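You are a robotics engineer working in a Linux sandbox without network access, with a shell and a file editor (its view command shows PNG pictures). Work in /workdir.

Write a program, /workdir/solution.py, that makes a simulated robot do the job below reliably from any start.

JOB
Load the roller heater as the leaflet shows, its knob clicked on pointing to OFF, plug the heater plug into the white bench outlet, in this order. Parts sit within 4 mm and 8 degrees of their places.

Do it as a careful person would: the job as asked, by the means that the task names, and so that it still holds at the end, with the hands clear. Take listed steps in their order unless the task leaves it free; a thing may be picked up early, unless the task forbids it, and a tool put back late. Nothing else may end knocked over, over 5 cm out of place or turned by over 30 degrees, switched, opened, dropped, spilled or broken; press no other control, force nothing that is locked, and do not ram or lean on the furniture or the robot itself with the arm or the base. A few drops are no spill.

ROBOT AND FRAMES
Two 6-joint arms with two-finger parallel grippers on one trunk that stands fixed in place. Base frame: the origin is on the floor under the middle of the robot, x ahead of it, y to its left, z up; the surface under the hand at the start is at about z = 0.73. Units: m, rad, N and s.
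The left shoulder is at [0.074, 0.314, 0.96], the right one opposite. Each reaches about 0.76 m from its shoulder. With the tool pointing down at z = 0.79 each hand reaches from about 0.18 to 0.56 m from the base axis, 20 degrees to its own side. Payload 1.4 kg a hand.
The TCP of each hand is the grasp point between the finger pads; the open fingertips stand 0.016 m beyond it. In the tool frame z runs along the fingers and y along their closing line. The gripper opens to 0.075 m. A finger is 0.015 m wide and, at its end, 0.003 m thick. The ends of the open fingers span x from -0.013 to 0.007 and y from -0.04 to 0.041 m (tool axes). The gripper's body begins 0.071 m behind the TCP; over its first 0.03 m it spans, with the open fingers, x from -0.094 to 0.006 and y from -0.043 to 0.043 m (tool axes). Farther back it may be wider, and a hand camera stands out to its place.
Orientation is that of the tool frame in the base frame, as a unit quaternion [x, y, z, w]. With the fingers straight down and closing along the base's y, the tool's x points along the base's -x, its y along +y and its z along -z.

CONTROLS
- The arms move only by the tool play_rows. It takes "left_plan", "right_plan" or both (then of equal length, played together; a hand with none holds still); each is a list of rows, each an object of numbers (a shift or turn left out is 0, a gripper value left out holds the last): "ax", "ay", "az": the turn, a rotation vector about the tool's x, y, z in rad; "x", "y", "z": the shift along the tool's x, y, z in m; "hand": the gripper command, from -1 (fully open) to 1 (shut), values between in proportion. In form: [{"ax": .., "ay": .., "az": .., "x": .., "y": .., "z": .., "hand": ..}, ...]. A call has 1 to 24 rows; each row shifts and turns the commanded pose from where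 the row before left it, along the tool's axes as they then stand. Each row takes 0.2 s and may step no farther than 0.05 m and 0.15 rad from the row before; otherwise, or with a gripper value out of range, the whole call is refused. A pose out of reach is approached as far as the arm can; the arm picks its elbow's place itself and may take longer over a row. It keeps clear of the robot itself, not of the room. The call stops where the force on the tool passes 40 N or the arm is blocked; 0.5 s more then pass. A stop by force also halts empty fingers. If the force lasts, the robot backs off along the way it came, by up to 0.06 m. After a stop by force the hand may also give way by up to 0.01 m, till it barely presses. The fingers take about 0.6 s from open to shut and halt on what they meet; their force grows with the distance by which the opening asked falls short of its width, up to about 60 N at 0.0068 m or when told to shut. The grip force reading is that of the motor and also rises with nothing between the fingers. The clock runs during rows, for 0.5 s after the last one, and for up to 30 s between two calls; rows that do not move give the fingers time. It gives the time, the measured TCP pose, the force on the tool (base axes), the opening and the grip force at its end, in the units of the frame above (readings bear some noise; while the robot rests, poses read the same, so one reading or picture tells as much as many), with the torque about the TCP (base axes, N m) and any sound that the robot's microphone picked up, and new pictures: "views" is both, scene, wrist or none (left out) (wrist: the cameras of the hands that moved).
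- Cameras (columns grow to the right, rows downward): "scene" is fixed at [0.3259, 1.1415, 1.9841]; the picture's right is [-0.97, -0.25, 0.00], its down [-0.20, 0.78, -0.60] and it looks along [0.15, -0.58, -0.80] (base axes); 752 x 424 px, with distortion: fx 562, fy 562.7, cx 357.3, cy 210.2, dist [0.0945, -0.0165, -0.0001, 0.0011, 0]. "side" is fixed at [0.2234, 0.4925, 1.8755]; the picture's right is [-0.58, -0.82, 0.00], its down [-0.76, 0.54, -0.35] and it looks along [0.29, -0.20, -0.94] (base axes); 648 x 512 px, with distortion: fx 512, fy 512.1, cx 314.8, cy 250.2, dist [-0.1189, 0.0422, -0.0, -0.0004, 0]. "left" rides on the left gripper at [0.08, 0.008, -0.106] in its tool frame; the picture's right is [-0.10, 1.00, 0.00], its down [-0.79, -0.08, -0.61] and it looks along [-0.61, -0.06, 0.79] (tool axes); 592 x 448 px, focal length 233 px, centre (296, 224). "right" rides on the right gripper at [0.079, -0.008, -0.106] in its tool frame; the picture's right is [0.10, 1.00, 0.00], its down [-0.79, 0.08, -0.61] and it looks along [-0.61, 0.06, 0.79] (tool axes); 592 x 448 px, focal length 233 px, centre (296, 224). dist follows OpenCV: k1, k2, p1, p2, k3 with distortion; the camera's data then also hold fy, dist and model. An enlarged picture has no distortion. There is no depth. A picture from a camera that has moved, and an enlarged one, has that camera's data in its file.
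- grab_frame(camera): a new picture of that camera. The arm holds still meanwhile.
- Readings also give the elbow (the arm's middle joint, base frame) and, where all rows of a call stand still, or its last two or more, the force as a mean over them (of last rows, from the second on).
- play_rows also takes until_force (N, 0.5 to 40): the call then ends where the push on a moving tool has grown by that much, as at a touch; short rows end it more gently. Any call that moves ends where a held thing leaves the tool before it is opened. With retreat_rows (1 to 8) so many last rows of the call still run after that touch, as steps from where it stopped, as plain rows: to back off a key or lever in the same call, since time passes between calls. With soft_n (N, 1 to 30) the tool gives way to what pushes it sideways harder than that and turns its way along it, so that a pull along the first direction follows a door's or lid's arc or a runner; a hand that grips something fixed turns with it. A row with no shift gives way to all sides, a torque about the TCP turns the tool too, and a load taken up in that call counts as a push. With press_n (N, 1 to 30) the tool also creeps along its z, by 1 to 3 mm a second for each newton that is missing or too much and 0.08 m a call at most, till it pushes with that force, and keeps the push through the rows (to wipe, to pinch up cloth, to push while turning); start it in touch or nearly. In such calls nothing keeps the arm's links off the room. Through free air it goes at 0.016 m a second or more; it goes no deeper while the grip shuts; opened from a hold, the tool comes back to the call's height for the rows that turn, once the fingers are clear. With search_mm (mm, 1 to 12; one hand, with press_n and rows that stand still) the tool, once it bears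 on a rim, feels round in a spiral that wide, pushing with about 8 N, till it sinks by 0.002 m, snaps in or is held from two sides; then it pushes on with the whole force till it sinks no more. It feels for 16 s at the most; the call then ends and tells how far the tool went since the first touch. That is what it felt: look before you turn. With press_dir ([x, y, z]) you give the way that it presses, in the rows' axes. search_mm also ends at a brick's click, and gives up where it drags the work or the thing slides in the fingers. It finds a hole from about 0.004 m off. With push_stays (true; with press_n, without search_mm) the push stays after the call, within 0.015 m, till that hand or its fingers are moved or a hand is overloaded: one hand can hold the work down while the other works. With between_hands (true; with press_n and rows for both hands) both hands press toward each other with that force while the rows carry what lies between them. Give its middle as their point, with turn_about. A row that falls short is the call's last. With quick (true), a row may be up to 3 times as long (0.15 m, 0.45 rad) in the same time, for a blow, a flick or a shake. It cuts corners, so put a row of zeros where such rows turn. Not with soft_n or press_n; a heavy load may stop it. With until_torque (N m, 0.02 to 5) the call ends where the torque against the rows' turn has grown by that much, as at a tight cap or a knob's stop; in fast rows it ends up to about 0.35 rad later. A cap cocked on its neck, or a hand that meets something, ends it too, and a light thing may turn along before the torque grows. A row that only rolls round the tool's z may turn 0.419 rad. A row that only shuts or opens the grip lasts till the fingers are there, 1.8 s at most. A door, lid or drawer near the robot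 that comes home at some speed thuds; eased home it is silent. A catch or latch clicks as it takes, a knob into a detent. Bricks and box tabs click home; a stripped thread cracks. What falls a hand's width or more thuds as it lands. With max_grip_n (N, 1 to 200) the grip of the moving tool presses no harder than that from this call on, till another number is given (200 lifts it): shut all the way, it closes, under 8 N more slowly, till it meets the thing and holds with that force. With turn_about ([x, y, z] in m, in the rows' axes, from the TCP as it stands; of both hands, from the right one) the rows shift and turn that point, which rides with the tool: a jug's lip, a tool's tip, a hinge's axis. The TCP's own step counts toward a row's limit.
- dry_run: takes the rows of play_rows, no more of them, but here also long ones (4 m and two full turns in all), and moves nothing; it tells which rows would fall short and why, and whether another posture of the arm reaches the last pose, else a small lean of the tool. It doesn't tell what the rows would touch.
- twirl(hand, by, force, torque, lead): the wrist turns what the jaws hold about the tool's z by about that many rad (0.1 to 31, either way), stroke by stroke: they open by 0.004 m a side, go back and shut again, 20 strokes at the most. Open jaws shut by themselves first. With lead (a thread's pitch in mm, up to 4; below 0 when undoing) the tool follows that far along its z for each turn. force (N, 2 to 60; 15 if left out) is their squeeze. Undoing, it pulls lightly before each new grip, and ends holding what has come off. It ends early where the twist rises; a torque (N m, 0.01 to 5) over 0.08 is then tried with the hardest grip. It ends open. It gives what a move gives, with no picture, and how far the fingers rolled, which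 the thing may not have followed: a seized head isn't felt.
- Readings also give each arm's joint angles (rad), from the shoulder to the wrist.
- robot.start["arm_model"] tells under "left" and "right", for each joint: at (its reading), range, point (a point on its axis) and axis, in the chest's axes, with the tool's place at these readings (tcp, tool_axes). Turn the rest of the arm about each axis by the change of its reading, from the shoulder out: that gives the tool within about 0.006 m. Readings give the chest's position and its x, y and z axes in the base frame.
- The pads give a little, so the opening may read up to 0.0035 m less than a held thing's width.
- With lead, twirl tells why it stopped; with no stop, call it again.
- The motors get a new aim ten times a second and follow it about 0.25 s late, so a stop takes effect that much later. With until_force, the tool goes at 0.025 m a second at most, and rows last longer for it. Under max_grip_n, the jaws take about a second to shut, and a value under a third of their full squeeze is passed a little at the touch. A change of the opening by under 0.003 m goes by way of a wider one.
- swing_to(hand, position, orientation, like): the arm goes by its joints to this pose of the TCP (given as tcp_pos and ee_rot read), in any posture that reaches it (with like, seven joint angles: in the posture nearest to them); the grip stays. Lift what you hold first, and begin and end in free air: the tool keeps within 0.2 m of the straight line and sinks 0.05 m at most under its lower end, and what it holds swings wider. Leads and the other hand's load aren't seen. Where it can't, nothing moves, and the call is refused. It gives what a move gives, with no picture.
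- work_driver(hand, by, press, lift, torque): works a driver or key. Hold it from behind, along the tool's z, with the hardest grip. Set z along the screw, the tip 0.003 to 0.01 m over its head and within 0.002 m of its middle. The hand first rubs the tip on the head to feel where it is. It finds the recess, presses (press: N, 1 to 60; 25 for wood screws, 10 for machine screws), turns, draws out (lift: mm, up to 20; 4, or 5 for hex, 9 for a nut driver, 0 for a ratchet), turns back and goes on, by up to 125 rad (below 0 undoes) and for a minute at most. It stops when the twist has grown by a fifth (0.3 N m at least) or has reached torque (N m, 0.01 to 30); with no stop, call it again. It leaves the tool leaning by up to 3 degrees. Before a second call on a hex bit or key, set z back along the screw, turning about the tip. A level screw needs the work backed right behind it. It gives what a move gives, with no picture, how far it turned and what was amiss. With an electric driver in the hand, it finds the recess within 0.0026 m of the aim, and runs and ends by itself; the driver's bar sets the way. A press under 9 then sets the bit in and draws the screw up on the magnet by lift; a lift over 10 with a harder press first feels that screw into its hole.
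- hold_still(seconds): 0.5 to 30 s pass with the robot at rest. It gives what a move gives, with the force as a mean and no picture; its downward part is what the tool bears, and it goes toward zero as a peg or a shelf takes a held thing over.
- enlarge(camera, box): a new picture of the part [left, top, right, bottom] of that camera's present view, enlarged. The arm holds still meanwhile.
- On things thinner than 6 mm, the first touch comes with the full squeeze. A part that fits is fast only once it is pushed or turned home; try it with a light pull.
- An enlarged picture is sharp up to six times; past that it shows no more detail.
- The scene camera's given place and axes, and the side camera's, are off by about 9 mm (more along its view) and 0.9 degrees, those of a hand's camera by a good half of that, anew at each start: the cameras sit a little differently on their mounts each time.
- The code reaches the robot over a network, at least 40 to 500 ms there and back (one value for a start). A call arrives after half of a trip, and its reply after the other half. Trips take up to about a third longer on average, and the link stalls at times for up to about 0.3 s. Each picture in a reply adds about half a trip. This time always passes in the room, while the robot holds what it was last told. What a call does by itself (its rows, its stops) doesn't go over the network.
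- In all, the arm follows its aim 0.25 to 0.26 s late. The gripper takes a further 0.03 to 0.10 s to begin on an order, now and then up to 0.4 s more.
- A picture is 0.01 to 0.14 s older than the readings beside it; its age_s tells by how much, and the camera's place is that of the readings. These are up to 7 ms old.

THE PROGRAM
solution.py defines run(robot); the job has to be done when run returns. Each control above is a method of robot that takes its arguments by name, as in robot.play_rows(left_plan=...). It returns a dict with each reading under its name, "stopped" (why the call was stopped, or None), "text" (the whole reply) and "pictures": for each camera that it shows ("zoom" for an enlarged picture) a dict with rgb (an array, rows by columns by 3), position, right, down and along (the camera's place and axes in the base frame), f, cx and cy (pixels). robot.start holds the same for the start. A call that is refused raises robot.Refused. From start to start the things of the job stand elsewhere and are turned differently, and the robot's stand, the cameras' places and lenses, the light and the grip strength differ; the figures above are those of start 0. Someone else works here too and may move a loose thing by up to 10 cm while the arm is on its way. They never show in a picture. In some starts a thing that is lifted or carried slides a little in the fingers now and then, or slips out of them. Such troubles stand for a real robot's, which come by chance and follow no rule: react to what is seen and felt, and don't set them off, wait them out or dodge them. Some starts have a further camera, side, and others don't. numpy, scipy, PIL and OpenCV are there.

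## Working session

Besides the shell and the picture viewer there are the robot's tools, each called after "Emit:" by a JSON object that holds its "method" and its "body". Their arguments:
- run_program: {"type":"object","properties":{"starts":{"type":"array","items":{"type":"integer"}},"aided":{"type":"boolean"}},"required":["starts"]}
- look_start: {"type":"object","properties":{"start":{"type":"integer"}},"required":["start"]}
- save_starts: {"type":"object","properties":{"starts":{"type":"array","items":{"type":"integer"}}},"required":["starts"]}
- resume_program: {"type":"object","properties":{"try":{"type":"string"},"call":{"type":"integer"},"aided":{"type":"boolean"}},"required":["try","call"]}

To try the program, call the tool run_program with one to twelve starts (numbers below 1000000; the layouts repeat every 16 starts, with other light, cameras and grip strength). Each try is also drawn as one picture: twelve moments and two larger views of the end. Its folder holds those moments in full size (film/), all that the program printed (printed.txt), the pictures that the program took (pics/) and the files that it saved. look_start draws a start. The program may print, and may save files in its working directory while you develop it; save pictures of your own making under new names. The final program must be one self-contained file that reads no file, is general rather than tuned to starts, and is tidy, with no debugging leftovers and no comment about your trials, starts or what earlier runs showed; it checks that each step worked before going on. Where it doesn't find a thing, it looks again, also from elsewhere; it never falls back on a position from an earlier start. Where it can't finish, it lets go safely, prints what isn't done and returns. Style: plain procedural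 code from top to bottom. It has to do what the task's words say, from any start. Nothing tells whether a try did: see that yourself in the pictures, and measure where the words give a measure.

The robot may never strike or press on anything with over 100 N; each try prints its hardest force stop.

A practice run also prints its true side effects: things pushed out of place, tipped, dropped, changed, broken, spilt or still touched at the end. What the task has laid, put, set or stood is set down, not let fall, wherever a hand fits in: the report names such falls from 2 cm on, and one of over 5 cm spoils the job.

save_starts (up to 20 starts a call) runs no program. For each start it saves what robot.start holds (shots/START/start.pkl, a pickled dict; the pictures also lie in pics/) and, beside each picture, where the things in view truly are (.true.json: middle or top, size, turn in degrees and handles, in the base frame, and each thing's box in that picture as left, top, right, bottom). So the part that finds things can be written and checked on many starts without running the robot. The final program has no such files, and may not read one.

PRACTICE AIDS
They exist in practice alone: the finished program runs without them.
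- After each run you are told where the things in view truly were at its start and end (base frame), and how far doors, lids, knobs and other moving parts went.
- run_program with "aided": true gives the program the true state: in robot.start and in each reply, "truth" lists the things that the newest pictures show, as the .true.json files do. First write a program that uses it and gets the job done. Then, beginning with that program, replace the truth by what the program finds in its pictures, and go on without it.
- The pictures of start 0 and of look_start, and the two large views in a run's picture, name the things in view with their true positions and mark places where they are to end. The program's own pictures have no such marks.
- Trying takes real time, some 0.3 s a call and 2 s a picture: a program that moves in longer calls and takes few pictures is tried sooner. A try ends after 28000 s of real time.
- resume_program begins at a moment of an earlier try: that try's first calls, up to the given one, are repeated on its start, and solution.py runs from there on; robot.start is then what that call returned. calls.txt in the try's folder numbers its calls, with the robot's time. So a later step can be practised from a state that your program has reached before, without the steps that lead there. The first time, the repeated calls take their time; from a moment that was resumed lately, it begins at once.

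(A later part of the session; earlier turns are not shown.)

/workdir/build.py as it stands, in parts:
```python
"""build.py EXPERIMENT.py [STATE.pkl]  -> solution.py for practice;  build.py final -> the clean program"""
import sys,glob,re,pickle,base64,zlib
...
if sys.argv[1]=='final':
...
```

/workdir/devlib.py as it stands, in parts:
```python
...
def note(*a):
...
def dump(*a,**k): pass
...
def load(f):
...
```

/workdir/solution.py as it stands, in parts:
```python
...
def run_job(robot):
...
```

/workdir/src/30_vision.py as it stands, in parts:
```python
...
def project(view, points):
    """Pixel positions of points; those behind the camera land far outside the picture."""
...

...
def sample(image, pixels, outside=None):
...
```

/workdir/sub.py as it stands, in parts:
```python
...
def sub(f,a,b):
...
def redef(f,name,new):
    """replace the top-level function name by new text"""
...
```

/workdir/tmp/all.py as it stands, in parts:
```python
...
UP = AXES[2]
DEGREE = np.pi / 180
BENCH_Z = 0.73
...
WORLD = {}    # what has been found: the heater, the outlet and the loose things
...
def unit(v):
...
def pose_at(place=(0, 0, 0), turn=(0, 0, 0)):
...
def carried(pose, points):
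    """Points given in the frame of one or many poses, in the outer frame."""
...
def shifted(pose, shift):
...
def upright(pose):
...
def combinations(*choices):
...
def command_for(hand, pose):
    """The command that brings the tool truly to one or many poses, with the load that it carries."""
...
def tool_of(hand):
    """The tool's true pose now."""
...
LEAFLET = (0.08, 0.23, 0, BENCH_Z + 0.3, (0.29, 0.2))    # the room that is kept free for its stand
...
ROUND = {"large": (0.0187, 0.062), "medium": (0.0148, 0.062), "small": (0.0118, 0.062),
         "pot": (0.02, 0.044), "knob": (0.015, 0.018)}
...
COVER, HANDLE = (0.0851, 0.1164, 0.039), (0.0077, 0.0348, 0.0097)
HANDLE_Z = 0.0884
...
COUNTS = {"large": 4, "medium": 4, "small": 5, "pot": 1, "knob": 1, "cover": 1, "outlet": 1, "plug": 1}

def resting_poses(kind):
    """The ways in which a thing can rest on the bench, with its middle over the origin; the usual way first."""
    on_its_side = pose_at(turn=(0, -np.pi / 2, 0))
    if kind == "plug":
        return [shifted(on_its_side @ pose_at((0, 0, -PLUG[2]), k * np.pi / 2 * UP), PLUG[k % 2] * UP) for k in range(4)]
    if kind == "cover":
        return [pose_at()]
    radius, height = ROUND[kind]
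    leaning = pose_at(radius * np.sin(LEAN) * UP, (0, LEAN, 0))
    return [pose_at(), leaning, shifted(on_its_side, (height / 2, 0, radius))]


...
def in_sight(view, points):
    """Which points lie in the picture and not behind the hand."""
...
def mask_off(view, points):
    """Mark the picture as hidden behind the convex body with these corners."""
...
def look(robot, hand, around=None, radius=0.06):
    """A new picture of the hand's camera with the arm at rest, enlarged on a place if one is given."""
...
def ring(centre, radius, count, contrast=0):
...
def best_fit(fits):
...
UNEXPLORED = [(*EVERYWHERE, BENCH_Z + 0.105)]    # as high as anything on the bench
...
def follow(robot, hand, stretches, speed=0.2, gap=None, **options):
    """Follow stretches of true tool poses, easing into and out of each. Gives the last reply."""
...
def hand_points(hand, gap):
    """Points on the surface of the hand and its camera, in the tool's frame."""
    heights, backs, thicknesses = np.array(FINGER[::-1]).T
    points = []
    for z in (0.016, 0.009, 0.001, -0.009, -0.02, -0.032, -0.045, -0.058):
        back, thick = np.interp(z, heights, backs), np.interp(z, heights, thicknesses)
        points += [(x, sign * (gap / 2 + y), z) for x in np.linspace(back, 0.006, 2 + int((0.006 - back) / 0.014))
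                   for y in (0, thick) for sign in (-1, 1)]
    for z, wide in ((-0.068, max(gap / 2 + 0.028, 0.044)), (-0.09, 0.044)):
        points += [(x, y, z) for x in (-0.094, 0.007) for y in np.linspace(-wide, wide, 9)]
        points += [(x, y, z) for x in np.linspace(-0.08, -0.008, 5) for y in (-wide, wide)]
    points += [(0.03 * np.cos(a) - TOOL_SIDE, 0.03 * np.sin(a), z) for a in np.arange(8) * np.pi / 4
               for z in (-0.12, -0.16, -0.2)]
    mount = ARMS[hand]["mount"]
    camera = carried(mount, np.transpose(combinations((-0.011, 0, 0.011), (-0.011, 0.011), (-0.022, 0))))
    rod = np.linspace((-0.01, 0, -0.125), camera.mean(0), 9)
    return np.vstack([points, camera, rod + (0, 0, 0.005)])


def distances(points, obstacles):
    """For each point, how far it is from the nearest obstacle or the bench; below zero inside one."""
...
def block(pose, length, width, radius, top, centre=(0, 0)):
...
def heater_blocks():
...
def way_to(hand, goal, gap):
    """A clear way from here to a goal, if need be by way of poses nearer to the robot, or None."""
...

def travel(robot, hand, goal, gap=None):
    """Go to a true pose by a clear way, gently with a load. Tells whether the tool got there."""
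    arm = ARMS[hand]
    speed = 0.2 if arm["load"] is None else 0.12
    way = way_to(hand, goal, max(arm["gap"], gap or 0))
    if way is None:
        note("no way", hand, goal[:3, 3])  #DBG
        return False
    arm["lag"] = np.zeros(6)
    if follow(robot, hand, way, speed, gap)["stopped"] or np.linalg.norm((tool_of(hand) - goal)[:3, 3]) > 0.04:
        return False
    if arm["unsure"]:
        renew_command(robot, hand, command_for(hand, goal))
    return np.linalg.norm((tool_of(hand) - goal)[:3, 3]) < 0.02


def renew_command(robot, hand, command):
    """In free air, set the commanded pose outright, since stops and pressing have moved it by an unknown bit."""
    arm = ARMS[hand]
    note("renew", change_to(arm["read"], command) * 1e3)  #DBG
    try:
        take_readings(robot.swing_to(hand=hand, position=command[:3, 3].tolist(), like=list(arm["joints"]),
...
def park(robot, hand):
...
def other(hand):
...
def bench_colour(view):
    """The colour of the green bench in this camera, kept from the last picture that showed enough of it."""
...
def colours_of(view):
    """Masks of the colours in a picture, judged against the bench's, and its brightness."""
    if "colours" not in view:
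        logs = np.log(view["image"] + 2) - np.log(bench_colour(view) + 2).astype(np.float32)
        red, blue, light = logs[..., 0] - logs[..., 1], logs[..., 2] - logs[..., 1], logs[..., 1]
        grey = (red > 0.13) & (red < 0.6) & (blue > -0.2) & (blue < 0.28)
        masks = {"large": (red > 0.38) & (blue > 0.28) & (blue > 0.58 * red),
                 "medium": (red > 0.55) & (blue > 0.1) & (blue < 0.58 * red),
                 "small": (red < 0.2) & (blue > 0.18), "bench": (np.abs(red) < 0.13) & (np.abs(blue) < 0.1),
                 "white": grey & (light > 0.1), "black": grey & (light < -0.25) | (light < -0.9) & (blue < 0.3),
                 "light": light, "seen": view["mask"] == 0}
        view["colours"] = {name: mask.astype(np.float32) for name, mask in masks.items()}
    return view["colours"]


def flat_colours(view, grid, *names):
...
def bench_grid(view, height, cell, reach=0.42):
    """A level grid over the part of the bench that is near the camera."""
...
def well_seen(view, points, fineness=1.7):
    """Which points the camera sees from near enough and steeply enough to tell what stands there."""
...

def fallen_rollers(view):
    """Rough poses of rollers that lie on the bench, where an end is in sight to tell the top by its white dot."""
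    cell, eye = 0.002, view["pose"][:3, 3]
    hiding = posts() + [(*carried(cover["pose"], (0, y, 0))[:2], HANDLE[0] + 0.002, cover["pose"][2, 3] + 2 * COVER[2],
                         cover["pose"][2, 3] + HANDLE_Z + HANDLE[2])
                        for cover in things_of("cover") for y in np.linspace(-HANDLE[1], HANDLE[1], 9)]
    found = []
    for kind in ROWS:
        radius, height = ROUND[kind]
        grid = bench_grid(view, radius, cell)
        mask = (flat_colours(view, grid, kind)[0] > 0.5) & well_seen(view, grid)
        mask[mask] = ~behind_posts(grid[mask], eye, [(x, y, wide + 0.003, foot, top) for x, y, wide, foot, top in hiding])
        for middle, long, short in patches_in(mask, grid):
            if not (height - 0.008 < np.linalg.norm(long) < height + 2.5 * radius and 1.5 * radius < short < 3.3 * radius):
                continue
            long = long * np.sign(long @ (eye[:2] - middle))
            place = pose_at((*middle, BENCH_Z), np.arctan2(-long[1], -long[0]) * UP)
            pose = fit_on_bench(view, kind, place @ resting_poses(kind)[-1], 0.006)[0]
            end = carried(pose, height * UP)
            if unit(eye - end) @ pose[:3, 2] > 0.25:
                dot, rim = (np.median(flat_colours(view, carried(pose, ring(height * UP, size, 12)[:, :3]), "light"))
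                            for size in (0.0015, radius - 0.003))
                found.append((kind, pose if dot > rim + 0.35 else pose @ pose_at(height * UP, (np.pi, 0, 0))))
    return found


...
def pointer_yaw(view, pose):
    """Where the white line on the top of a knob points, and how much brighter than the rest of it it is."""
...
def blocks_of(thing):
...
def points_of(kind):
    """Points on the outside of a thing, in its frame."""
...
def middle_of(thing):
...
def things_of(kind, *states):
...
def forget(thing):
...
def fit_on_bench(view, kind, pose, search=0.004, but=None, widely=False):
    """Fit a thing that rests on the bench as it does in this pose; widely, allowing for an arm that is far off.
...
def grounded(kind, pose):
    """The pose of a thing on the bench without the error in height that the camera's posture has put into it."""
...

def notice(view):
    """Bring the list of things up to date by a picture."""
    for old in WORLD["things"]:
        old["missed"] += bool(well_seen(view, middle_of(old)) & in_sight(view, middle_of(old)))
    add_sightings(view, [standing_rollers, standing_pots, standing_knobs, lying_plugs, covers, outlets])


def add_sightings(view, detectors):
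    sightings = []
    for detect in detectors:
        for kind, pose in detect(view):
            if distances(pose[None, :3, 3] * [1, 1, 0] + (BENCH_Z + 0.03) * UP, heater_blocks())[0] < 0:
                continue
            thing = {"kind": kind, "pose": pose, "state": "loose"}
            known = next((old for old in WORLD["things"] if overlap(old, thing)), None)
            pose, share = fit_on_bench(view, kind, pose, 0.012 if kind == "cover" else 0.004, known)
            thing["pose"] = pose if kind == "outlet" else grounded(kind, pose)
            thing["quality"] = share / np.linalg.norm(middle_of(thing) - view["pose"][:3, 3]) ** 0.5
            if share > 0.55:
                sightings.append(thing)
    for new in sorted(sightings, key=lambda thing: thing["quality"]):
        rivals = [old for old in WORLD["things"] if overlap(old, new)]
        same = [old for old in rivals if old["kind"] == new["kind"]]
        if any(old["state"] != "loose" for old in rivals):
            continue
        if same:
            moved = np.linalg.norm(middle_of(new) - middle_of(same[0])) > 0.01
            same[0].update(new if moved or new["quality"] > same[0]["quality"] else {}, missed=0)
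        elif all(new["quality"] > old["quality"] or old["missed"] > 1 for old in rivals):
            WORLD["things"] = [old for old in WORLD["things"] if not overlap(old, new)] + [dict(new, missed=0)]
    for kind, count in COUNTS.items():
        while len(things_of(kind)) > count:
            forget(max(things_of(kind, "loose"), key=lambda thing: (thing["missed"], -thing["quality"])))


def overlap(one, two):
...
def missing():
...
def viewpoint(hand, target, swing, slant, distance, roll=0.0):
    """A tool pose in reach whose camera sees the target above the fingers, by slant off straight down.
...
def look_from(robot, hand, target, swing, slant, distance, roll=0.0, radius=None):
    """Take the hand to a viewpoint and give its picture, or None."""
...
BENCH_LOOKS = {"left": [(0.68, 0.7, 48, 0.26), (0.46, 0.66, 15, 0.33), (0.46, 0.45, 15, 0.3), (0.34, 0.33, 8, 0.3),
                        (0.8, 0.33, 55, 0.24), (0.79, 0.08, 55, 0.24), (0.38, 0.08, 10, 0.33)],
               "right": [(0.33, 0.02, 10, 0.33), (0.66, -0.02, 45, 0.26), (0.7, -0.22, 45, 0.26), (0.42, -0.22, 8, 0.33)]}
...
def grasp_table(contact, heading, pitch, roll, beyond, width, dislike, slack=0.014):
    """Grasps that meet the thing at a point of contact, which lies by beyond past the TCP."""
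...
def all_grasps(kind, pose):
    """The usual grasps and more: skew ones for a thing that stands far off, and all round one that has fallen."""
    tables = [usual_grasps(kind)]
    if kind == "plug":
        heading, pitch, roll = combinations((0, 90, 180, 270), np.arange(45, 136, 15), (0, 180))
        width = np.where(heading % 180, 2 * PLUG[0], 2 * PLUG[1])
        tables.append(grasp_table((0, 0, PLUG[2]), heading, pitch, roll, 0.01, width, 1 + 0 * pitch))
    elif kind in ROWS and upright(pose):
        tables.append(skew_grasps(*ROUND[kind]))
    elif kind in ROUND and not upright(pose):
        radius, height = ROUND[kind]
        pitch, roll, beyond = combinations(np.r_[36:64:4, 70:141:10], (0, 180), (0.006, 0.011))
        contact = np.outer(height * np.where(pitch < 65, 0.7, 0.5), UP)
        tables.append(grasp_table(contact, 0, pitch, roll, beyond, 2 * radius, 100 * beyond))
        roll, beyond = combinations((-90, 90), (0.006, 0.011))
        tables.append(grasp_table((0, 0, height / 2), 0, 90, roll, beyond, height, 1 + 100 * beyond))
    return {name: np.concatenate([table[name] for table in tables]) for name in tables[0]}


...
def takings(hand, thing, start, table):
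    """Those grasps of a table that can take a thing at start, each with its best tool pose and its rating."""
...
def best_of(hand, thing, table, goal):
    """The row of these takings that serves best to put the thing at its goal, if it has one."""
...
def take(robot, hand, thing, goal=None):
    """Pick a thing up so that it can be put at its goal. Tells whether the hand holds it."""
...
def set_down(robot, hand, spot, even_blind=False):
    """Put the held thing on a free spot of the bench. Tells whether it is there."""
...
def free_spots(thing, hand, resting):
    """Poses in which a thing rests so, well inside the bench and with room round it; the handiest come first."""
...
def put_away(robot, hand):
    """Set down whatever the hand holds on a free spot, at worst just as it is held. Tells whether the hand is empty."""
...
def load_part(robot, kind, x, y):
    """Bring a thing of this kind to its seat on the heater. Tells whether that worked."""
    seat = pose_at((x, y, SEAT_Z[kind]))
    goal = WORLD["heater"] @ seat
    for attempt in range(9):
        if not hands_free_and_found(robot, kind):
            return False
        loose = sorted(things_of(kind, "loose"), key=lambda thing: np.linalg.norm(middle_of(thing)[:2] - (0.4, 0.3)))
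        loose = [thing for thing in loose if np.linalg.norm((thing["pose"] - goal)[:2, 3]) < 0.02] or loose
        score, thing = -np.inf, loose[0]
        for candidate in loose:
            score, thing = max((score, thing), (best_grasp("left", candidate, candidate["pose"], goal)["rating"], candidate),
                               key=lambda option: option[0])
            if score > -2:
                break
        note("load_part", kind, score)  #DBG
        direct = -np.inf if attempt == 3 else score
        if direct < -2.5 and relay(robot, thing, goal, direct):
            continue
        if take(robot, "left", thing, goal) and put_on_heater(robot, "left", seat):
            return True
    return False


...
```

View /workdir/tmp/a.png

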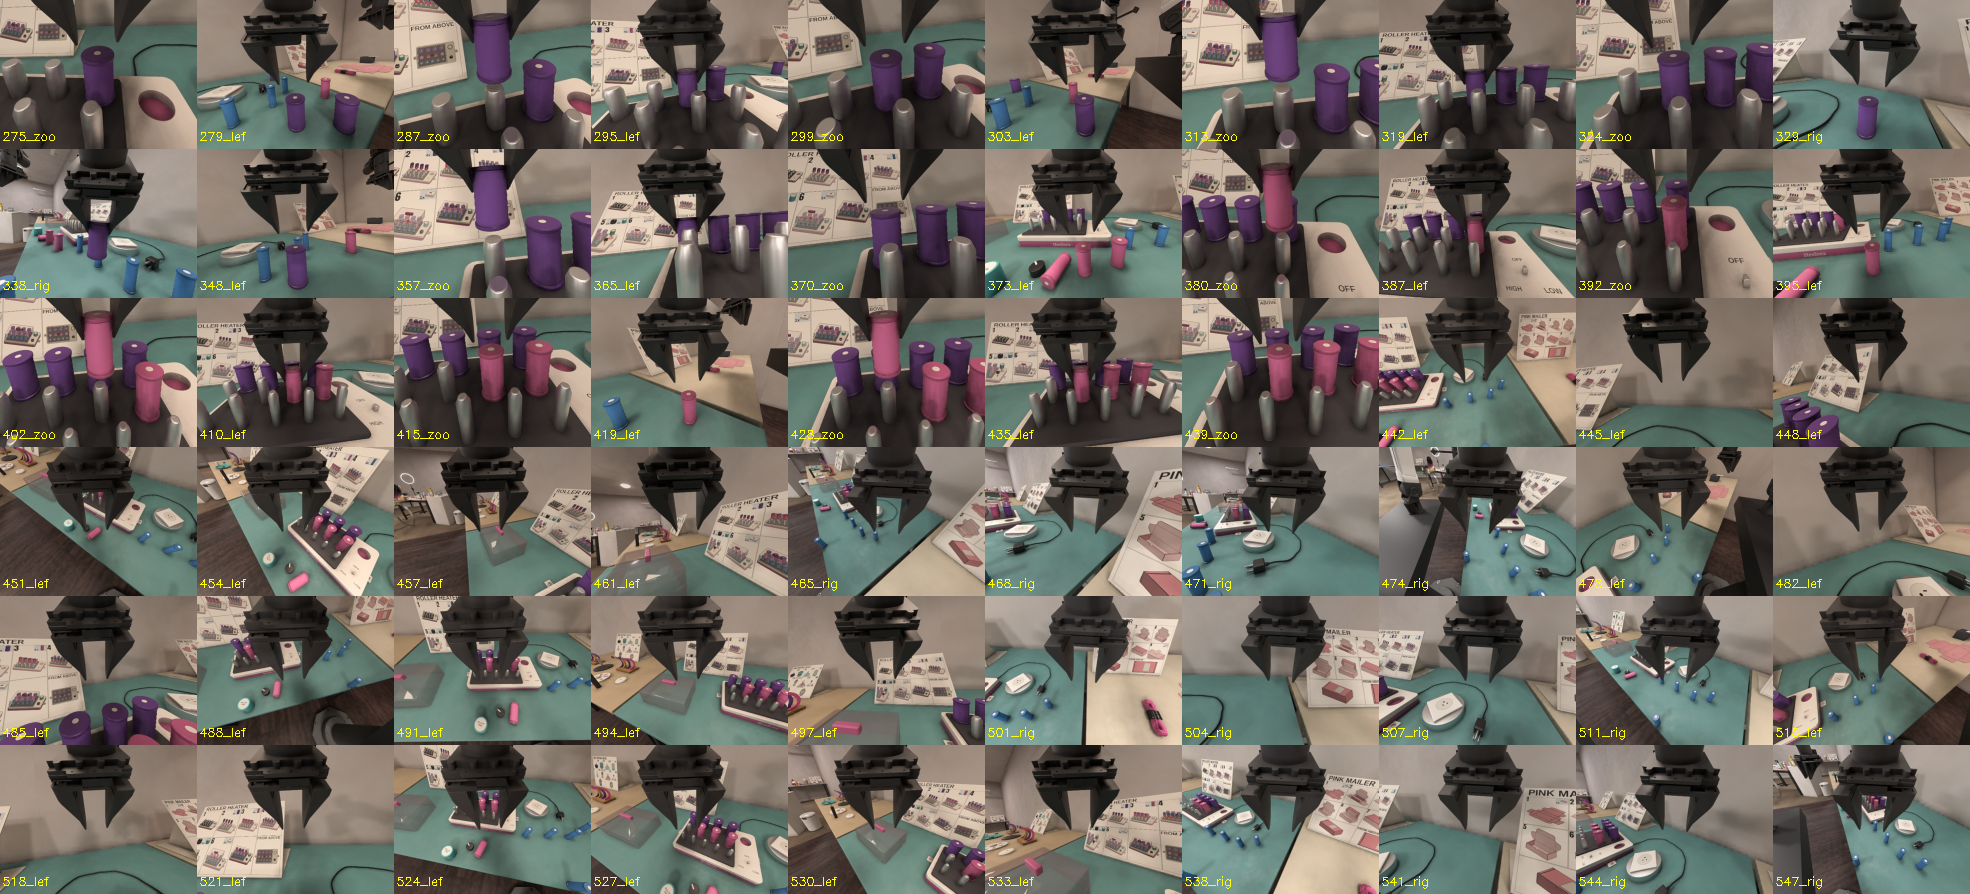

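```bash
cd /workdir && for d in runs/0[2-4]*; do if [ -f $d/log.txt ] && grep -q " lost " $d/log.txt; then echo "$d: $(tail -1 $d/printed.txt | cut -c1-50)"; grep " lost " $d/log.txt; fi; done; cat src/80_plug.py; cat ex/drop.py; cat sub.py
```

```text
runs/036_start322: 
 204.1 #97 c35 lost left large 0.0001 [0.4  0.11 0.84]
runs/036_start327: 
 312.2 #164 c58 lost left large 0.0004 [0.41 0.29 0.82]
runs/037_start322: The heater is loaded and plugged in.
 201.0 #97 c32 lost left large 0.0001 [0.4  0.11 0.84]
 256.9 #127 c39 lost left large 0.0 [0.36 0.05 0.9 ]
 460.9 #230 c56 lost left medium 0.0 [0.39 0.38 0.83]
 728.7 #362 c95 lost left small 0.0 [0.43 0.2  0.82]
 965.5 #488 c115 lost left knob 0.0 [0.47 0.45 0.8 ]
1050.4 #529 c122 lost left pot 0.0 [0.48 0.65 0.79]
1123.7 #568 c126 lost left cover 0.0 [0.63 0.55 0.89]
runs/037_start327: The heater is loaded and plugged in.
 298.9 #158 c50 lost left large 0.0003 [0.38 0.23 0.83]
 461.4 #252 c68 lost left medium 0.0001 [0.44 0.41 0.82]
 712.6 #404 c95 lost left small 0.0001 [ 0.46 -0.02  0.84]
1023.9 #595 c124 lost left knob 0.0 [0.48 0.37 0.79]
1224.5 #712 c144 lost right plug 0.0 [ 0.6  -0.2   0.77]
runs/038_start402: Not in place: medium roller, small roller, small r
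 401.0 #216 c53 lost left medium 0.0 [0.42 0.01 0.92]
runs/038_start407: The heater is loaded and plugged in.
 533.2 #270 c68 lost left small 0.0003 [0.49 0.06 0.91]
runs/038_start414: Not in place: cover, plug
 857.5 #427 c114 lost left cover 0.0 [0.43 0.44 0.9 ]
runs/040_start414: The heater is loaded and plugged in.
 964.7 #537 c42 lost left cover 0.0009 [0.56 0.56 0.88]
runs/043_start522: Not in place: large roller, medium roller, medium 
 308.0 #187 c16 lost right large 0.0002 [ 0.68 -0.13  0.85]
 449.4 #259 c26 lost left large 0.0016 [0.4  0.06 0.83]
# ---------------------------------------------------------------- plugging in
# The plug lies with its pins toward the robot, and no grasp that reaches it there can also reach the outlet.
# So one hand lifts it by the pins' end and passes it to the other, which holds it by the cord's end.

def backed(tool, distance):
    return shifted(tool, -distance * tool[..., :3, 2])


def plugging_grasp(hand, offset, height):
    """The best grasp for plugging in that leaves room for a hand that holds the plug so, and its width."""
    sideways = abs(offset[1, 1]) > 0.7
    heading, pitch = combinations((90, 270) if sideways else (0, 180), np.arange(38, 56, 2))
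    table = grasp_table((0, 0, height), heading, pitch, 0, 0.0065, 2 * PLUG[0 if sideways else 1], np.abs(pitch - 42) / 20)
    rated = ratings_at(hand, ARMS[other(hand)]["load"], things_of("outlet")[0]["pose"], table["tool"], table["gap"])[1]
    k = (rated[:, 0] - table["dislike"]).argmax()
    return (table["tool"][k], table["width"][k]) if np.isfinite(rated[k, 0]) else (None, None)


def meeting_pose(giver, offset, grasp):
    """A pose of the plug in the air at which both hands are at ease, or None."""
    x, y, z = combinations((0.47, 0.52), (-0.08, -0.03, 0.02, 0.07), (0.9, 0.95))
    turns = tool_pose((0, 0, 0), *(angle * DEGREE for angle in combinations(
        np.arange(-90, 91, 10), np.arange(30, 101, 10), np.arange(-110, 111, 10))))
    poses = np.concatenate([shifted(turns, place) for place in np.c_[x, y, z]]) @ offset
    room = np.ones(len(poses))
    for hand, tool in ((other(giver), grasp), (giver, inverse(offset))):
        for distance in (0, 0.08):
            room = np.minimum(room, joint_room(hand, backed(poses @ tool, distance)))
            poses, room = poses[room > 0.03], room[room > 0.03]
            if not len(room):
                return None
        clear = clearance(poses @ tool, hand_points(hand, 0.045), obstacles())
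        room = np.minimum(room, 20 * (clear - 0.015))
    note("meeting", room.max(), poses[room.argmax()][:3, 3], poses[room.argmax()][:3, 2])  #DBG
    return poses[room.argmax()] if room.max() > 0 else None


def reach_for_plug(robot, taker, plug, grasp):
    """Bring the open fingers round the plug in the other hand, by sight. Tells whether they are there."""
    giver, pose = other(taker), plug["pose"]
    way_out = unit(0.5 * pose[:3, 2] - (pose @ grasp)[:3, 2])
    for distance in (0.05, 0.028):
        if not move(robot, taker, shifted(pose @ grasp, distance * way_out), 0.08):
            return False
        view = look(robot, taker, carried(pose, (0, 0, 0.005)), 0.04)
        mask_hand(view, tool_of(giver), ARMS[giver]["gap"])
        pose, share = fit_thing(view, "plug", pose, [0.004] * 3 + [0.02] * 3, 0.005, plug, enough=0.6)
        dump("over", view=view, pose=pose, kind="plug")  #DBG
        note("over", share, change_to(pose, plug["pose"]) * 1e3)  #DBG
        if share < 0.35 or ARMS[giver]["load"] is None:
            return False
    return settle(robot, taker, pose @ grasp, 0.002, 2, way_out)


def hand_over(robot, giver):
    """Pass the plug to the other hand, which after each failure keeps a little farther from the giver's fingers."""
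    plug, taker = ARMS[giver]["load"], other(giver)
    grasp, width = plugging_grasp(taker, plug["offset"], 0.0188 + 0.001 * min(plug.get("offers", 0), 3))
    plug["offers"] = plug.get("offers", 0) + 1
    pose = None if grasp is None else meeting_pose(giver, plug["offset"], grasp)
    if pose is None or not (travel(robot, giver, pose @ inverse(plug["offset"])) and look_at_load(robot, giver, 0.04)
                            and travel(robot, taker, backed(plug["pose"] @ grasp, 0.08), width + 0.02)):
        return
    leaving = taker
    if reach_for_plug(robot, taker, plug, grasp) and abs(grip(robot, taker, GRIP_FORCE) - width + 0.0005) < 0.003:
        if ARMS[giver]["load"] is plug:
            ARMS[giver]["load"], ARMS[taker]["load"], leaving = None, plug, giver
            plug.update(offset=inverse(grasp), width=ARMS[taker]["gap"])
    note("taken", leaving, ARMS[taker]["gap"] * 1e3, ARMS[giver]["force"], ARMS[taker]["force"])  #DBG
    set_gap(robot, leaving, width + 0.02)
    move(robot, leaving, backed(tool_of(leaving), 0.08))
    park(robot, leaving)


def outlet_in(view):
    """The outlet's pose as this picture shows it, or None."""
    outlet = things_of("outlet")[0]
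    pose, share = fit_thing(view, "outlet", outlet["pose"], [0.003] * 3 + [0.005, 0.005, 0.02], 0.004, enough=0.6)
    dump("outlet", view=view, pose=pose, kind="outlet")  #DBG
    note("outlet", share, change_to(pose, outlet["pose"]) * 1e3)  #DBG
    return pose if share > 0.5 else None


def push_home(robot, hand):
    """Feel the held plug into the outlet, press it home and let go of it."""
    plug, outlet = ARMS[hand]["load"], things_of("outlet")[0]["pose"]
    grip(robot, hand, 200)
    if not travel(robot, hand, shifted(outlet @ inverse(plug["offset"]), 0.045 * UP)):
        return
    view = look_at_load(robot, hand, 0.066, outlet[:3, 3] + 0.033 * UP)
    seen = None if view is None else outlet_in(view)
    if seen is None:
        return
    tool = seen @ inverse(plug["offset"])
    if not (settle(robot, hand, shifted(tool, (PIN_LENGTH + 0.005) * UP)) and click_in(robot, hand, tool, PIN_LENGTH)):
        move(robot, hand, shifted(tool, 0.045 * UP))
    elif ARMS[hand]["load"] is plug:
        plug.update(pose=seen, state="placed")
        things_of("outlet")[0]["pose"] = seen
        ARMS[hand]["load"] = None
        set_gap(robot, hand, plug["width"] + 0.016)
        move(robot, hand, backed(tool_of(hand), 0.07), 0.08)


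def plugged_in(robot, hand):
    """Look from low down whether the plug's dark body reaches down to the white face of the outlet."""
    expected = things_of("outlet")[0]["pose"]
    foot, face = rectangle(-PLUG[0], PLUG[0], -PLUG[1], PLUG[1], 0.004, 0.005, (8, 8)), ring([0, 0, 0], 0.03, 16)
    for swing in (None, 0, -20):
        view = (look(robot, hand, expected[:3, 3], 0.07) if swing is None
                else look_from(robot, hand, expected[:3, 3], swing, 60, 0.2, 0, 0.07))
        if view is None:
            continue
        outlet, share = fit_or_seek(view, filled_outlet_edges, expected, [0.003] * 3 + [0.01, 0.01, 0.02], 0.004, ())
        front = foot[foot[:, 6:9] @ unit(carried(inverse(outlet), view["pose"][:3, 3])) > 0.4]
        dark, white = (sample(view["image"], project(view, carried(outlet, rows[:, :3]))).mean(1) for rows in (front, face))
        dump("plugged", view=view, pose=outlet, kind="outlet")  #DBG
        note("plugged", share, np.percentile(dark, 80) / np.median(white) if len(dark) else None)  #DBG
        if share > 0.4 and len(dark) and np.percentile(dark, 80) < 0.42 * np.median(white):
            return True
    return False


def plug_in(robot):
    """Put the plug into the outlet. Tells whether that worked."""
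    for _ in range(12):
        if ARMS["left"]["load"] is not None:
            push_home(robot, "left")
        elif ARMS["right"]["load"] is not None:
            hand_over(robot, "right")
        elif things_of("plug", "placed"):
            if plugged_in(robot, "left"):
                return True
            forget(things_of("plug")[0])
        elif not (hands_free_and_found(robot, "outlet") and hands_free_and_found(robot, "plug")):
            return False
        else:
            plug = things_of("plug")[0]
            if np.isfinite(best_grasp("right", plug, plug["pose"])["rating"]) or not relay(robot, plug, None):
                take(robot, "right", plug)
        dump("state")  #DBG
    return False


def experiment(robot):
    rng=np.random.default_rng(int(abs(robot.start["pictures"]["left"]["rgb"].astype(float).sum())))
    take0=globals()["take"];done=set()
    def take2(robot,hand,thing,goal=None):
        ok=take0(robot,hand,thing,goal)
        if ok and thing["kind"] not in done and thing["pose"][0,3]<0.66:
            done.add(thing["kind"]);h=rng.uniform(0.015,0.07)
            move(robot,hand,raised(hand,tool_of(hand),tool_of(hand)[2,3]+h))
            note("text: DROP",thing["kind"],h,tool_of(hand)[:3,3])
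            set_gap(robot,hand,0.075);robot.hold_still(seconds=0.5);grip(robot,hand,35);return False
        return ok
    globals()["take"]=take2
    run_job(robot)
import glob
def _f(f): return glob.glob('/workdir/src/'+f+'*')[0] if '/' not in f else f
def sub(f,a,b):
    f=_f(f);s=open(f).read();assert s.count(a)==1,(f,a,s.count(a));open(f,'w').write(s.replace(a,b))
def redef(f,name,new):
    """replace the top-level function name by new text"""
    import re
    f=_f(f);s=open(f).read();m=re.search(r'^def '+name+r'\(.*?(?=^\S|\Z)',s,re.S|re.M);assert m,name
    open(f,'w').write(s[:m.start()]+(new.strip('\n')+'\n\n\n' if new.strip() else '')+s[m.end():])
```

```bash
cd /workdir && cp -r src old/src_c8 && sed -n 1,62p src/30_vision.py; cat > t81.py <<'E'
exec(open('devlib.py').read())
import os
for r in sorted(glob.glob('runs/03[5-9]_*')+glob.glob('runs/040_*')):
    for f in sorted(glob.glob(r+'/d*_hover.pkl'))[-8:]:
        d=load(f)
        if d['kind']!='pot': continue
        v=d['view'];p=d['pose'];eye=v['pose'][:3,3]
        a,h=combinations(np.arctan2(*(eye-p[:3,3])[1::-1])+np.linspace(-1.1,1.1,9),np.linspace(.005,.04,6))
        pts=p[:3,3]+np.c_[.02*np.cos(a),.02*np.sin(a),h]
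        logs=np.log(sample(v['image'],project(v,pts))+2)-np.log(bench_colour(v)+2)
        print(r,np.percentile(logs[:,0]-logs[:,1],(5,50,95)),np.percentile(logs[:,2]-logs[:,1],(5,50,95)),np.percentile(logs[:,1],(5,50,95)));break
E
python t81.py
```

```text
# ---------------------------------------------------------------- pictures

def project(view, points):
    """Pixel positions of points; those behind the camera land far outside the picture."""
    local = (np.asarray(points) - view["pose"][:3, 3]) @ view["pose"][:3, :3]
    pixels = local[..., :2] / np.maximum(local[..., 2:], 1e-3) * view["f"] + view["centre"]
    return np.where(local[..., 2:] > 1e-3, np.clip(pixels, -5000, 5000), -5000)


def ray(view, pixel):
    return unit(view["pose"][:3, :3] @ np.r_[(np.asarray(pixel) - view["centre"]) / view["f"], 1])


def sample(image, pixels, outside=None):
    flat = np.asarray(pixels, np.float32).reshape(-1, 2)
    grid = np.concatenate([flat, np.zeros((-len(flat) % 1024, 2), np.float32)]).reshape(-1, 1024, 2)
    border = cv2.BORDER_REPLICATE if outside is None else cv2.BORDER_CONSTANT
    values = cv2.remap(image, grid, None, cv2.INTER_LINEAR, borderMode=border, borderValue=(outside or 0,) * 3)
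    return values.reshape((-1,) + image.shape[2:])[:len(flat)].reshape(np.shape(pixels)[:-1] + image.shape[2:])


def in_sight(view, points):
    """Which points lie in the picture and not behind the hand."""
    return sample(view["mask"], project(view, points), outside=255) == 0


def mask_off(view, points):
    """Mark the picture as hidden behind the convex body with these corners."""
    cv2.fillConvexPoly(view["mask"], cv2.convexHull(project(view, points).astype(np.int32)), 255)


def mask_hand(view, tool, gap):
    for sign in (-1, 1):
        for part in (FINGER[:2], FINGER[1:]):
            mask_off(view, carried(tool, [(x, sign * (gap / 2 + y), z + 0.0015) for z, back, thick in part
                                          for x in (back, 0.0075) for y in (-0.0015, thick + 0.0015)]))
    wide = max(gap / 2 + 0.03, 0.048)
    mask_off(view, carried(tool, np.transpose(combinations((-0.094, 0.008), (-wide, wide), (-0.055, -0.1)))))


def view_from(hand, picture, read, gap):
    """A hand camera's picture with the camera's true pose, and the hand masked off."""
    tool = true_pose(hand, read)
    view = {"hand": hand, "read": read, "tool": tool, "f": picture["f"],
            "centre": np.array([picture["cx"], picture["cy"]]) - 0.5,
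            "pose": tool @ camera_mount(hand, ARMS[hand]["errors"]),
            "image": cv2.GaussianBlur(picture["rgb"].astype(np.float32), (0, 0), 0.7),
            "mask": np.pad(np.zeros(np.array(picture["rgb"].shape[:2]) - 6, np.uint8), 3, constant_values=255)}
    mask_hand(view, tool, gap)
    return view


def camera_mount(hand, errors):
    return ARMS[hand]["mount"] @ pose_at(errors[12:15], errors[15:18])


def given_pose(picture):
    axes = Rotation.from_matrix(np.transpose([picture["right"], picture["down"], picture["along"]]))
    return pose_at(picture["position"], axes.as_rotvec())


def look(robot, hand, around=None, radius=0.06):
runs/035_start304 [-0.679 -0.6   -0.389] [-0.022  0.03   0.05 ] [-0.722 -0.244  0.099]
runs/035_start308 [-0.531 -0.47  -0.271] [0.014 0.057 0.074] [-0.781 -0.369 -0.009]
runs/035_start309 [-0.534 -0.476 -0.272] [0.007 0.055 0.068] [-0.753 -0.359 -0.006]
runs/035_start313 [-0.539 -0.495 -0.3  ] [0.022 0.053 0.07 ] [-0.705 -0.327 -0.036]
runs/035_start318 [-0.596 -0.517 -0.285] [0.02  0.056 0.068] [-0.854 -0.374 -0.038]
runs/035_start319 [-0.611 -0.523 -0.317] [0.009 0.047 0.066] [-0.663 -0.227  0.186]
runs/037_start322 [-0.666 -0.606 -0.402] [-0.016  0.028  0.047] [-0.685 -0.277 -0.028]
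runs/037_start327 [-0.739 -0.627 -0.353] [-0.001  0.033  0.059] [-0.761 -0.304  0.048]
runs/038_start401 [-0.473 -0.439 -0.276] [-0.     0.035  0.05 ] [-0.709 -0.235  0.105]
runs/038_start403 [-0.577 -0.498 -0.306] [-0.009  0.045  0.065] [-0.846 -0.313  0.071]
runs/038_start404 [-0.497 -0.45  -0.229] [0.    0.037 0.049] [-0.688 -0.294  0.022]
runs/038_start406 [-0.506 -0.467 -0.227] [0.024 0.071 0.082] [-0.679 -0.258  0.068]
runs/038_start407 [-0.616 -0.546 -0.271] [0.021 0.049 0.065] [-0.82  -0.288  0.071]
runs/038_start408 [-0.526 -0.485 -0.303] [0.011 0.068 0.083] [-0.751 -0.316  0.01 ]
runs/038_start410 [-0.525 -0.455 -0.247] [0.004 0.062 0.089] [-0.977 -0.508 -0.229]
runs/038_start411 [-0.546 -0.483 -0.324] [0.021 0.06  0.074] [-0.686 -0.243  0.044]
runs/038_start412 [-0.521 -0.446 -0.254] [0.017 0.064 0.086] [-0.936 -0.461 -0.217]
runs/038_start413 [-0.509 -0.465 -0.233] [-0.003  0.042  0.057] [-0.837 -0.428 -0.082]
runs/038_start414 [-0.596 -0.499 -0.266] [0.011 0.064 0.082] [-0.91  -0.377  0.019]
runs/040_start402 [-0.469 -0.442 -0.251] [0.004 0.041 0.057] [-0.641 -0.311 -0.018]
runs/040_start412 [-0.522 -0.457 -0.271] [0.012 0.064 0.084] [-0.924 -0.467 -0.214]
runs/040_start414 [-0.566 -0.475 -0.28 ] [0.02  0.067 0.08 ] [-0.908 -0.367  0.001]
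runs/040_start416 [-0.639 -0.595 -0.354] [-0.019  0.019  0.047] [-0.579 -0.306 -0.029]
runs/040_start425 [-0.537 -0.471 -0.278] [0.032 0.064 0.082] [-0.684 -0.287 -0.117]
runs/040_start426 [-0.509 -0.43  -0.239] [0.003 0.055 0.086] [-0.896 -0.49  -0.202]
runs/040_start429 [-0.519 -0.462 -0.264] [0.023 0.072 0.089] [-0.757 -0.361 -0.031]
runs/040_start431 [-0.52  -0.465 -0.262] [0.008 0.052 0.065] [-0.717 -0.3   -0.035]
```

```bash
cd /workdir && cat > e1.py <<'E'
from sub import *
# A: travel tries again when the rows fell short
redef('35','travel','''
def travel(robot, hand, goal, gap=None):
    """Go to a true pose by a clear way, gently with a load, and anew if a row falls short. Tells whether it got there."""
    arm = ARMS[hand]
    for _ in range(4):
        way = way_to(hand, goal, max(arm["gap"], gap or 0))
        if way is None:
            note("no way", hand, goal[:3, 3])  #DBG
            return False
        arm["lag"] = np.zeros(6)
        reply = follow(robot, hand, way, 0.2 if arm["load"] is None else 0.12, gap)
        if reply["stopped"]:
            return False
        if np.linalg.norm((tool_of(hand) - goal)[:3, 3]) < 0.04:
            if arm["unsure"]:
                renew_command(robot, hand, command_for(hand, goal))
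            return np.linalg.norm((tool_of(hand) - goal)[:3, 3]) < 0.02
        if "out of reach" not in reply["text"]:
            break
    return False
''')
# B: the whole face of the gripper's body
sub('35','''        points += [(x, y, z) for x in np.linspace(-0.08, -0.008, 5) for y in (-wide, wide)]
''','''        points += [(x, y, z) for x in np.linspace(-0.08, -0.008, 5) for y in (-wide, wide)]
    points += [(x, y, -0.068) for x in np.linspace(-0.074, -0.013, 4) for y in np.linspace(-0.03, 0.03, 4)]
''')
sub('25','''    return [pose_at(), leaning, shifted(on_its_side, (height / 2, 0, radius))]
''','''    return [pose_at(), leaning, shifted(on_its_side, (height / 2, 0, radius)), turned_over(kind)]
''')
sub('25','''def resting_poses(kind):''','''def turned_over(kind):
    """The pose that swaps the two ends of a round thing."""
    return pose_at(ROUND[kind][1] * UP, (np.pi, 0, 0))


def resting_poses(kind):''')
sub('55','''        pitch, roll, beyond = combinations(np.r_[36:64:4, 70:141:10], (0, 180), (0.006, 0.011))
        contact = np.outer(height * np.where(pitch < 65, 0.7, 0.5), UP)
        tables.append(grasp_table(contact, 0, pitch, roll, beyond, 2 * radius, 100 * beyond))
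        roll, beyond = combinations((-90, 90), (0.006, 0.011))
        tables.append(grasp_table((0, 0, height / 2), 0, 90, roll, beyond, height, 1 + 100 * beyond))
''','''        headings = np.arange(0, 360, 10) if kind == "knob" else [0]
        heading, pitch, roll, beyond = combinations(headings, np.r_[36:64:4, 70:141:10], (0, 180), (0.006, 0.011))
        contact = np.outer(height * (0.5 + 0.2 * (pitch < 65) - 0.2 * (pitch > 115)), UP)
        tables.append(grasp_table(contact, heading, pitch, roll, beyond, 2 * radius, 100 * beyond))
        heading, roll, beyond = combinations(headings, (-90, 90), (0.006, 0.011))
        tables.append(grasp_table((0, 0, height / 2), heading, 90, roll, beyond, height, 1 + 100 * beyond))
''')
sub('42','''"small": (red < 0.2) & (blue > 0.18), "bench": (np.abs(red) < 0.13) & (np.abs(blue) < 0.1),
''','''"small": (red < 0.2) & (blue > 0.18), "pot": (red < -0.22) & (blue < 0.16),
                 "bench": (np.abs(red) < 0.13) & (np.abs(blue) < 0.1),
''')
redef('42','fallen_rollers','''
def unexplained(view, kind):
    """Where the picture has the colour of this kind of thing without a known thing to account for it: +1 there,
    -1 where it has another colour, and 0 where the hand or a known thing is in the way."""
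    covered = dict(view, mask=view["mask"].copy())
    for thing in WORLD["things"]:
        if thing["kind"] == "cover":
            mask_off(covered, carried(thing["pose"], np.transpose(combinations(*[(-1.3, 1.3)] * 3)) * HANDLE + HANDLE_Z * UP))
        elif thing["state"] != "held" and in_sight(view, carried(thing["pose"], points_of(thing["kind"]))).any():
            mask_off(covered, carried(thing["pose"], points_of(thing["kind"])))
    return (2 * colours_of(view)["black" if kind == "knob" else kind] - 1) * (covered["mask"] == 0)


def fallen(view, kind):
    """The pose of a round thing that lies on its side or stands on its head, or None. Its ends may be swapped."""
    radius, height = ROUND[kind]
    colour, grid = unexplained(view, kind), bench_grid(view, min(radius, height / 2), 0.004)
    likely = (sample(colour, project(view, grid), outside=0) > 0.5) & well_seen(view, grid) & off_heater(grid)
    places = grid[likely] * [1, 1, 0] + BENCH_Z * UP
    if not len(places):
        return None
    inside = np.vstack([ring([0, 0, z], radius - 0.003, 8)[:, :3] for z in np.linspace(0.002, height - 0.002, 4)])
    trials = [pose_at(turn=yaw * UP) @ resting_poses(kind)[2] for yaw in np.arange(0, 180, 10) * DEGREE] + [turned_over(kind)]
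    scores = np.array([sample(colour, project(view, places[:, None] + carried(trial, inside)), outside=0).mean(1)
                       for trial in trials])
    fits = [(None, 0.55)]
    while scores.max() > 0.3 and len(fits) < 13:
        k, best = np.unravel_index(scores.argmax(), scores.shape)
        fits += [fit_on_bench(view, kind, shifted(trials[k], places[best]) @ ends) for ends in (pose_at(), turned_over(kind))]
        scores[k, np.linalg.norm(places - places[best], axis=1) < 0.03] = 0
    note("fallen", kind, len(places), [round(fit[1], 2) for fit in fits[1:]])  #DBG
    return best_fit(fits)[0]


def shows_top(view, kind, pose):
    """Whether the end that this pose takes for a round thing's top bears the white mark of the top."""
    if kind == "knob":
        return pointer_yaw(view, pose)[1] > 0.4
    radius, height = ROUND[kind]
    if kind == "pot":
        return flat_colours(view, carried(pose, ring(height * UP, 0.6 * radius, 12)[:, :3]), "pot")[0].mean() < 0.5
    dot, rim = (np.median(flat_colours(view, carried(pose, ring(height * UP, size, 12)[:, :3]), "light"))
                for size in (0.0015, radius - 0.003))
    return dot > rim + 0.35
''')
sub('44','''def notice(view):''','''def off_heater(points):
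    return distances(points * [1, 1, 0] + (BENCH_Z + 0.03) * UP, heater_blocks()) > 0


def notice(view):''')
sub('44','''            if distances(pose[None, :3, 3] * [1, 1, 0] + (BENCH_Z + 0.03) * UP, heater_blocks())[0] < 0:''','''            if not off_heater(pose[None, :3, 3])[0]:''')
redef('45','search','''
def views_of_ends(thing):
    """Hands and tool poses from which an end of a round thing is in sight, the plainest first."""
    middle, axis, found = middle_of(thing), thing["pose"][:3, 2], []
    for hand in ARMS:
        for swing, slant in zip(*combinations((-60, -30, 0, 30, 60), (20, 45))):
            tool = viewpoint(hand, middle, swing * DEGREE, slant * DEGREE, 0.2)
            if tool is not None:
                eye = carried(tool, ARMS[hand]["mount"][:3, 3])
                square = unit(eye - middle) @ axis
                end = middle + np.sign(square) * ROUND[thing["kind"]][1] / 2 * axis
                if abs(square) > 0.3 and distances(np.linspace(end, eye, 40), known_obstacles()).min() > 0.003:
                    found.append((abs(square) - 3 * np.linalg.norm(eye - middle), hand, tool))
    return [option[1:] for option in sorted(found, key=lambda option: -option[0])]


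def examine(robot, kind, pose):
    """Look at an end of what seems to be a fallen thing. If it is one, list it, with its top the right way round."""
    thing = {"kind": kind, "pose": pose, "state": "loose", "quality": 0.0, "missed": 0}
    for hand, tool in views_of_ends(thing)[:2]:
        if not (park(robot, other(hand)) and travel(robot, hand, tool)):
            continue
        view = look(robot, hand, middle_of(thing), 0.1)
        notice(view)
        if any(overlap(known, thing) for known in things_of(kind)):
            return
        near_end = pose if (view["pose"] - pose)[:3, 3] @ pose[:3, 2] > 0 else pose @ turned_over(kind)
        fitted, share = best_fit((fit @ ends, met) for ends in (pose_at(), turned_over(kind))
                                 for fit, met in [fit_on_bench(view, kind, near_end @ ends, 0.007, widely=True)])
        dump("examine", view=view, pose=fitted, kind=kind)  #DBG
        note("examine", kind, hand, share, (fitted - near_end)[:3, 3] * 1e3, shows_top(view, kind, fitted))  #DBG
        if share > 0.6:
            if not shows_top(view, kind, fitted):
                fitted = fitted @ turned_over(kind)
            elif kind == "knob":
                fitted = fitted @ pose_at(turn=pointer_yaw(view, fitted)[0] * UP)
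            WORLD["things"].append(dict(thing, pose=grounded(kind, fitted)))
            return


def search(robot):
    """Look for what is missing: first near where it was lost, then all over the bench from several sides."""
    near = WORLD["lost"]
    looks = [(hand, (x, y), swing, slant + more, distance) for swing, more in ((25, 5), (-25, 5), (0, -8))
             for hand in ARMS for x, y, slant, distance in BENCH_LOOKS[hand][::-1]]
    if near is not None:
        hand = "left" if near[1] > -0.05 else "right"
        looks = [(hand, near[:2], swing, 25, 0.28) for swing in (0, 40, -40)] + looks
    for hand, place, swing, slant, distance in looks:
        if not missing():
            break
        note("search", missing(), hand, place, swing)  #DBG
        WORLD["unexplored"] = UNEXPLORED
        view = look_from(robot, hand, (*place, BENCH_Z + 0.03), swing, slant, distance)
        if view is None:
            continue
        notice(view)
        dump("search", view=view)  #DBG
        for kind in ROUND:
            pose = fallen(view, kind) if kind in missing() else None
            if pose is not None:
                examine(robot, kind, pose)
    WORLD.update(unexplored=[], lost=None)
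    return not missing()
''')
redef('35','obstacles','''
def known_obstacles(but=None):
    """The heater, the leaflet behind it and all things that are not in a hand, but this one."""
    found = heater_blocks() + [block(WORLD["heater"], *LEAFLET)]
    for thing in WORLD["things"]:
        if thing is not but and thing["state"] != "held":
            found += blocks_of(thing)
    return found


def obstacles(but=None):
    return known_obstacles(but) + WORLD["unexplored"]
''')
sub('70','for attempt in range(9):','for attempt in range(16):')
sub('70','direct = -np.inf if attempt == 3 else score','direct = -np.inf if attempt % 4 == 3 or kind == "knob" and not upright(thing["pose"]) else score')
E
python e1.py
cat > ex/tumble.py <<'E'
def tumble(robot, thing, k, rng):
    """practice only: lay a thing on its side (2) or head (3)"""
    kind=thing["kind"]
    best=(-np.inf,None,None)
    for hand in ARMS:
        table=takings(hand,thing,thing["pose"],all_grasps(kind,pose_at(turn=(1.5,0,0))))
        if not len(table["rating"]): continue
        spots=free_spots(thing,hand,resting_poses(kind)[k])
        for i in rng.permutation(len(spots))[:16]:
            s=best_of(hand,thing,table,spots[i])["rating"]+rng.uniform(0,2)
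            if s>best[0]: best=(s,hand,spots[i])
    note("text: TUMBLE",kind,k,best[0],best[1])
    if best[1] and take(robot,best[1],thing,best[2]):
        ok=set_down(robot,best[1],best[2])
        if not ok: put_away(robot,best[1])
        note("text: TUMBLED",kind,ok,thing["pose"][:3,3],thing["pose"][:3,2])
        return ok
def experiment(robot):
    rng=np.random.default_rng(int(abs(robot.start["pictures"]["left"]["rgb"].astype(float).sum())))
    lp=globals()["load_part"];count={}
    def lp2(robot,kind,x,y):
        count[kind]=count.get(kind,0)+1
        if kind in ROUND and count[kind]==COUNTS[kind] and things_of(kind,"loose"):
            thing=things_of(kind,"loose")[0]
            if tumble(robot,thing,2,rng) and rng.random()<0.5: tumble(robot,thing,3,rng)
            forget(thing)
        return lp(robot,kind,x,y)
    globals()["load_part"]=lp2
    run_job(robot)
E
python build.py ex/tumble.py; cat summ.py; cat lg.sh
```

```text
"""summ.py RUN_GLOB : short account of runs"""
import sys,glob,re,collections
for r in sorted(glob.glob('runs/'+sys.argv[1]+'*')):
    try: L=open(r+'/log.txt').read().splitlines()
    except OSError: continue
    sh=collections.defaultdict(list);odd=[];cnt=collections.Counter();kind='';sit=0
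    for l in L:
        w=l.split()
        if len(w)<4 or not w[1].startswith('#'): odd.append(l[:150]);continue
        k=w[3];cnt[k]+=1;nums=[float(x) for x in re.findall(r'-?\d+\.?\d*(?:e-?\d+)?',' '.join(w[4:]))]
        if k in('hover','load','heater','sits','over','outlet','plugged'): sh[k].append(nums[0])
        if k=='approach': kind=w[5]
        bad=(k in('lost','no','refused','astray','crept','search') or k=='text:' and 'changed by as much' not in l or k=='relay' and nums[:1]<[-3] or k=='approach' and ('inf' in l or nums[3]<-3)
           or k=='hover' and (nums[0]<.6 or max(map(abs,nums[1:]))>6) or k=='load' and (nums[0]<.6 and kind!='cover' or max(map(abs,nums[1:4]))>4 or max(map(abs,nums[4:7]))>90) or k=='heater' and nums[0]<.5
           or k=='sits' and (nums[0]<.6 or max(map(abs,nums[1:4]))>2.3) or k=='lower' and nums[3]-1e3*nums[0]>6 or k=='tool_for' and 'inf' in l or k=='grip' and abs(nums[0]-nums[1])>2.5
           or k in('pushed','plugged') or k=='feel' and 'f' in sys.argv[2:])
        if bad: odd.append(w[0]+' '+w[1]+' '+kind+': '+re.sub(r'\s+',' ',' '.join(w[3:]))[:130])
    print('==',r,L[-1].split()[:3],{k:(len(v),round(min(v),2)) for k,v in sh.items()},'relays',cnt['relay'],'feel',cnt['feel'])
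    last=None
    for o in odd:
        key=o.split(':',1)[-1][:12]
        if key!=last or 'all' in sys.argv: print('  ',o)
        last=key
#!/bin/bash
# lg.sh RUN PATTERN
grep -h "${2:-.}" runs/$1*/log.txt | sed 's/^ *[0-9.]* //; s/ c[0-9]* / /; s/  */ /g; s/\[ /[/g' | cut -c1-${3:-170}
```

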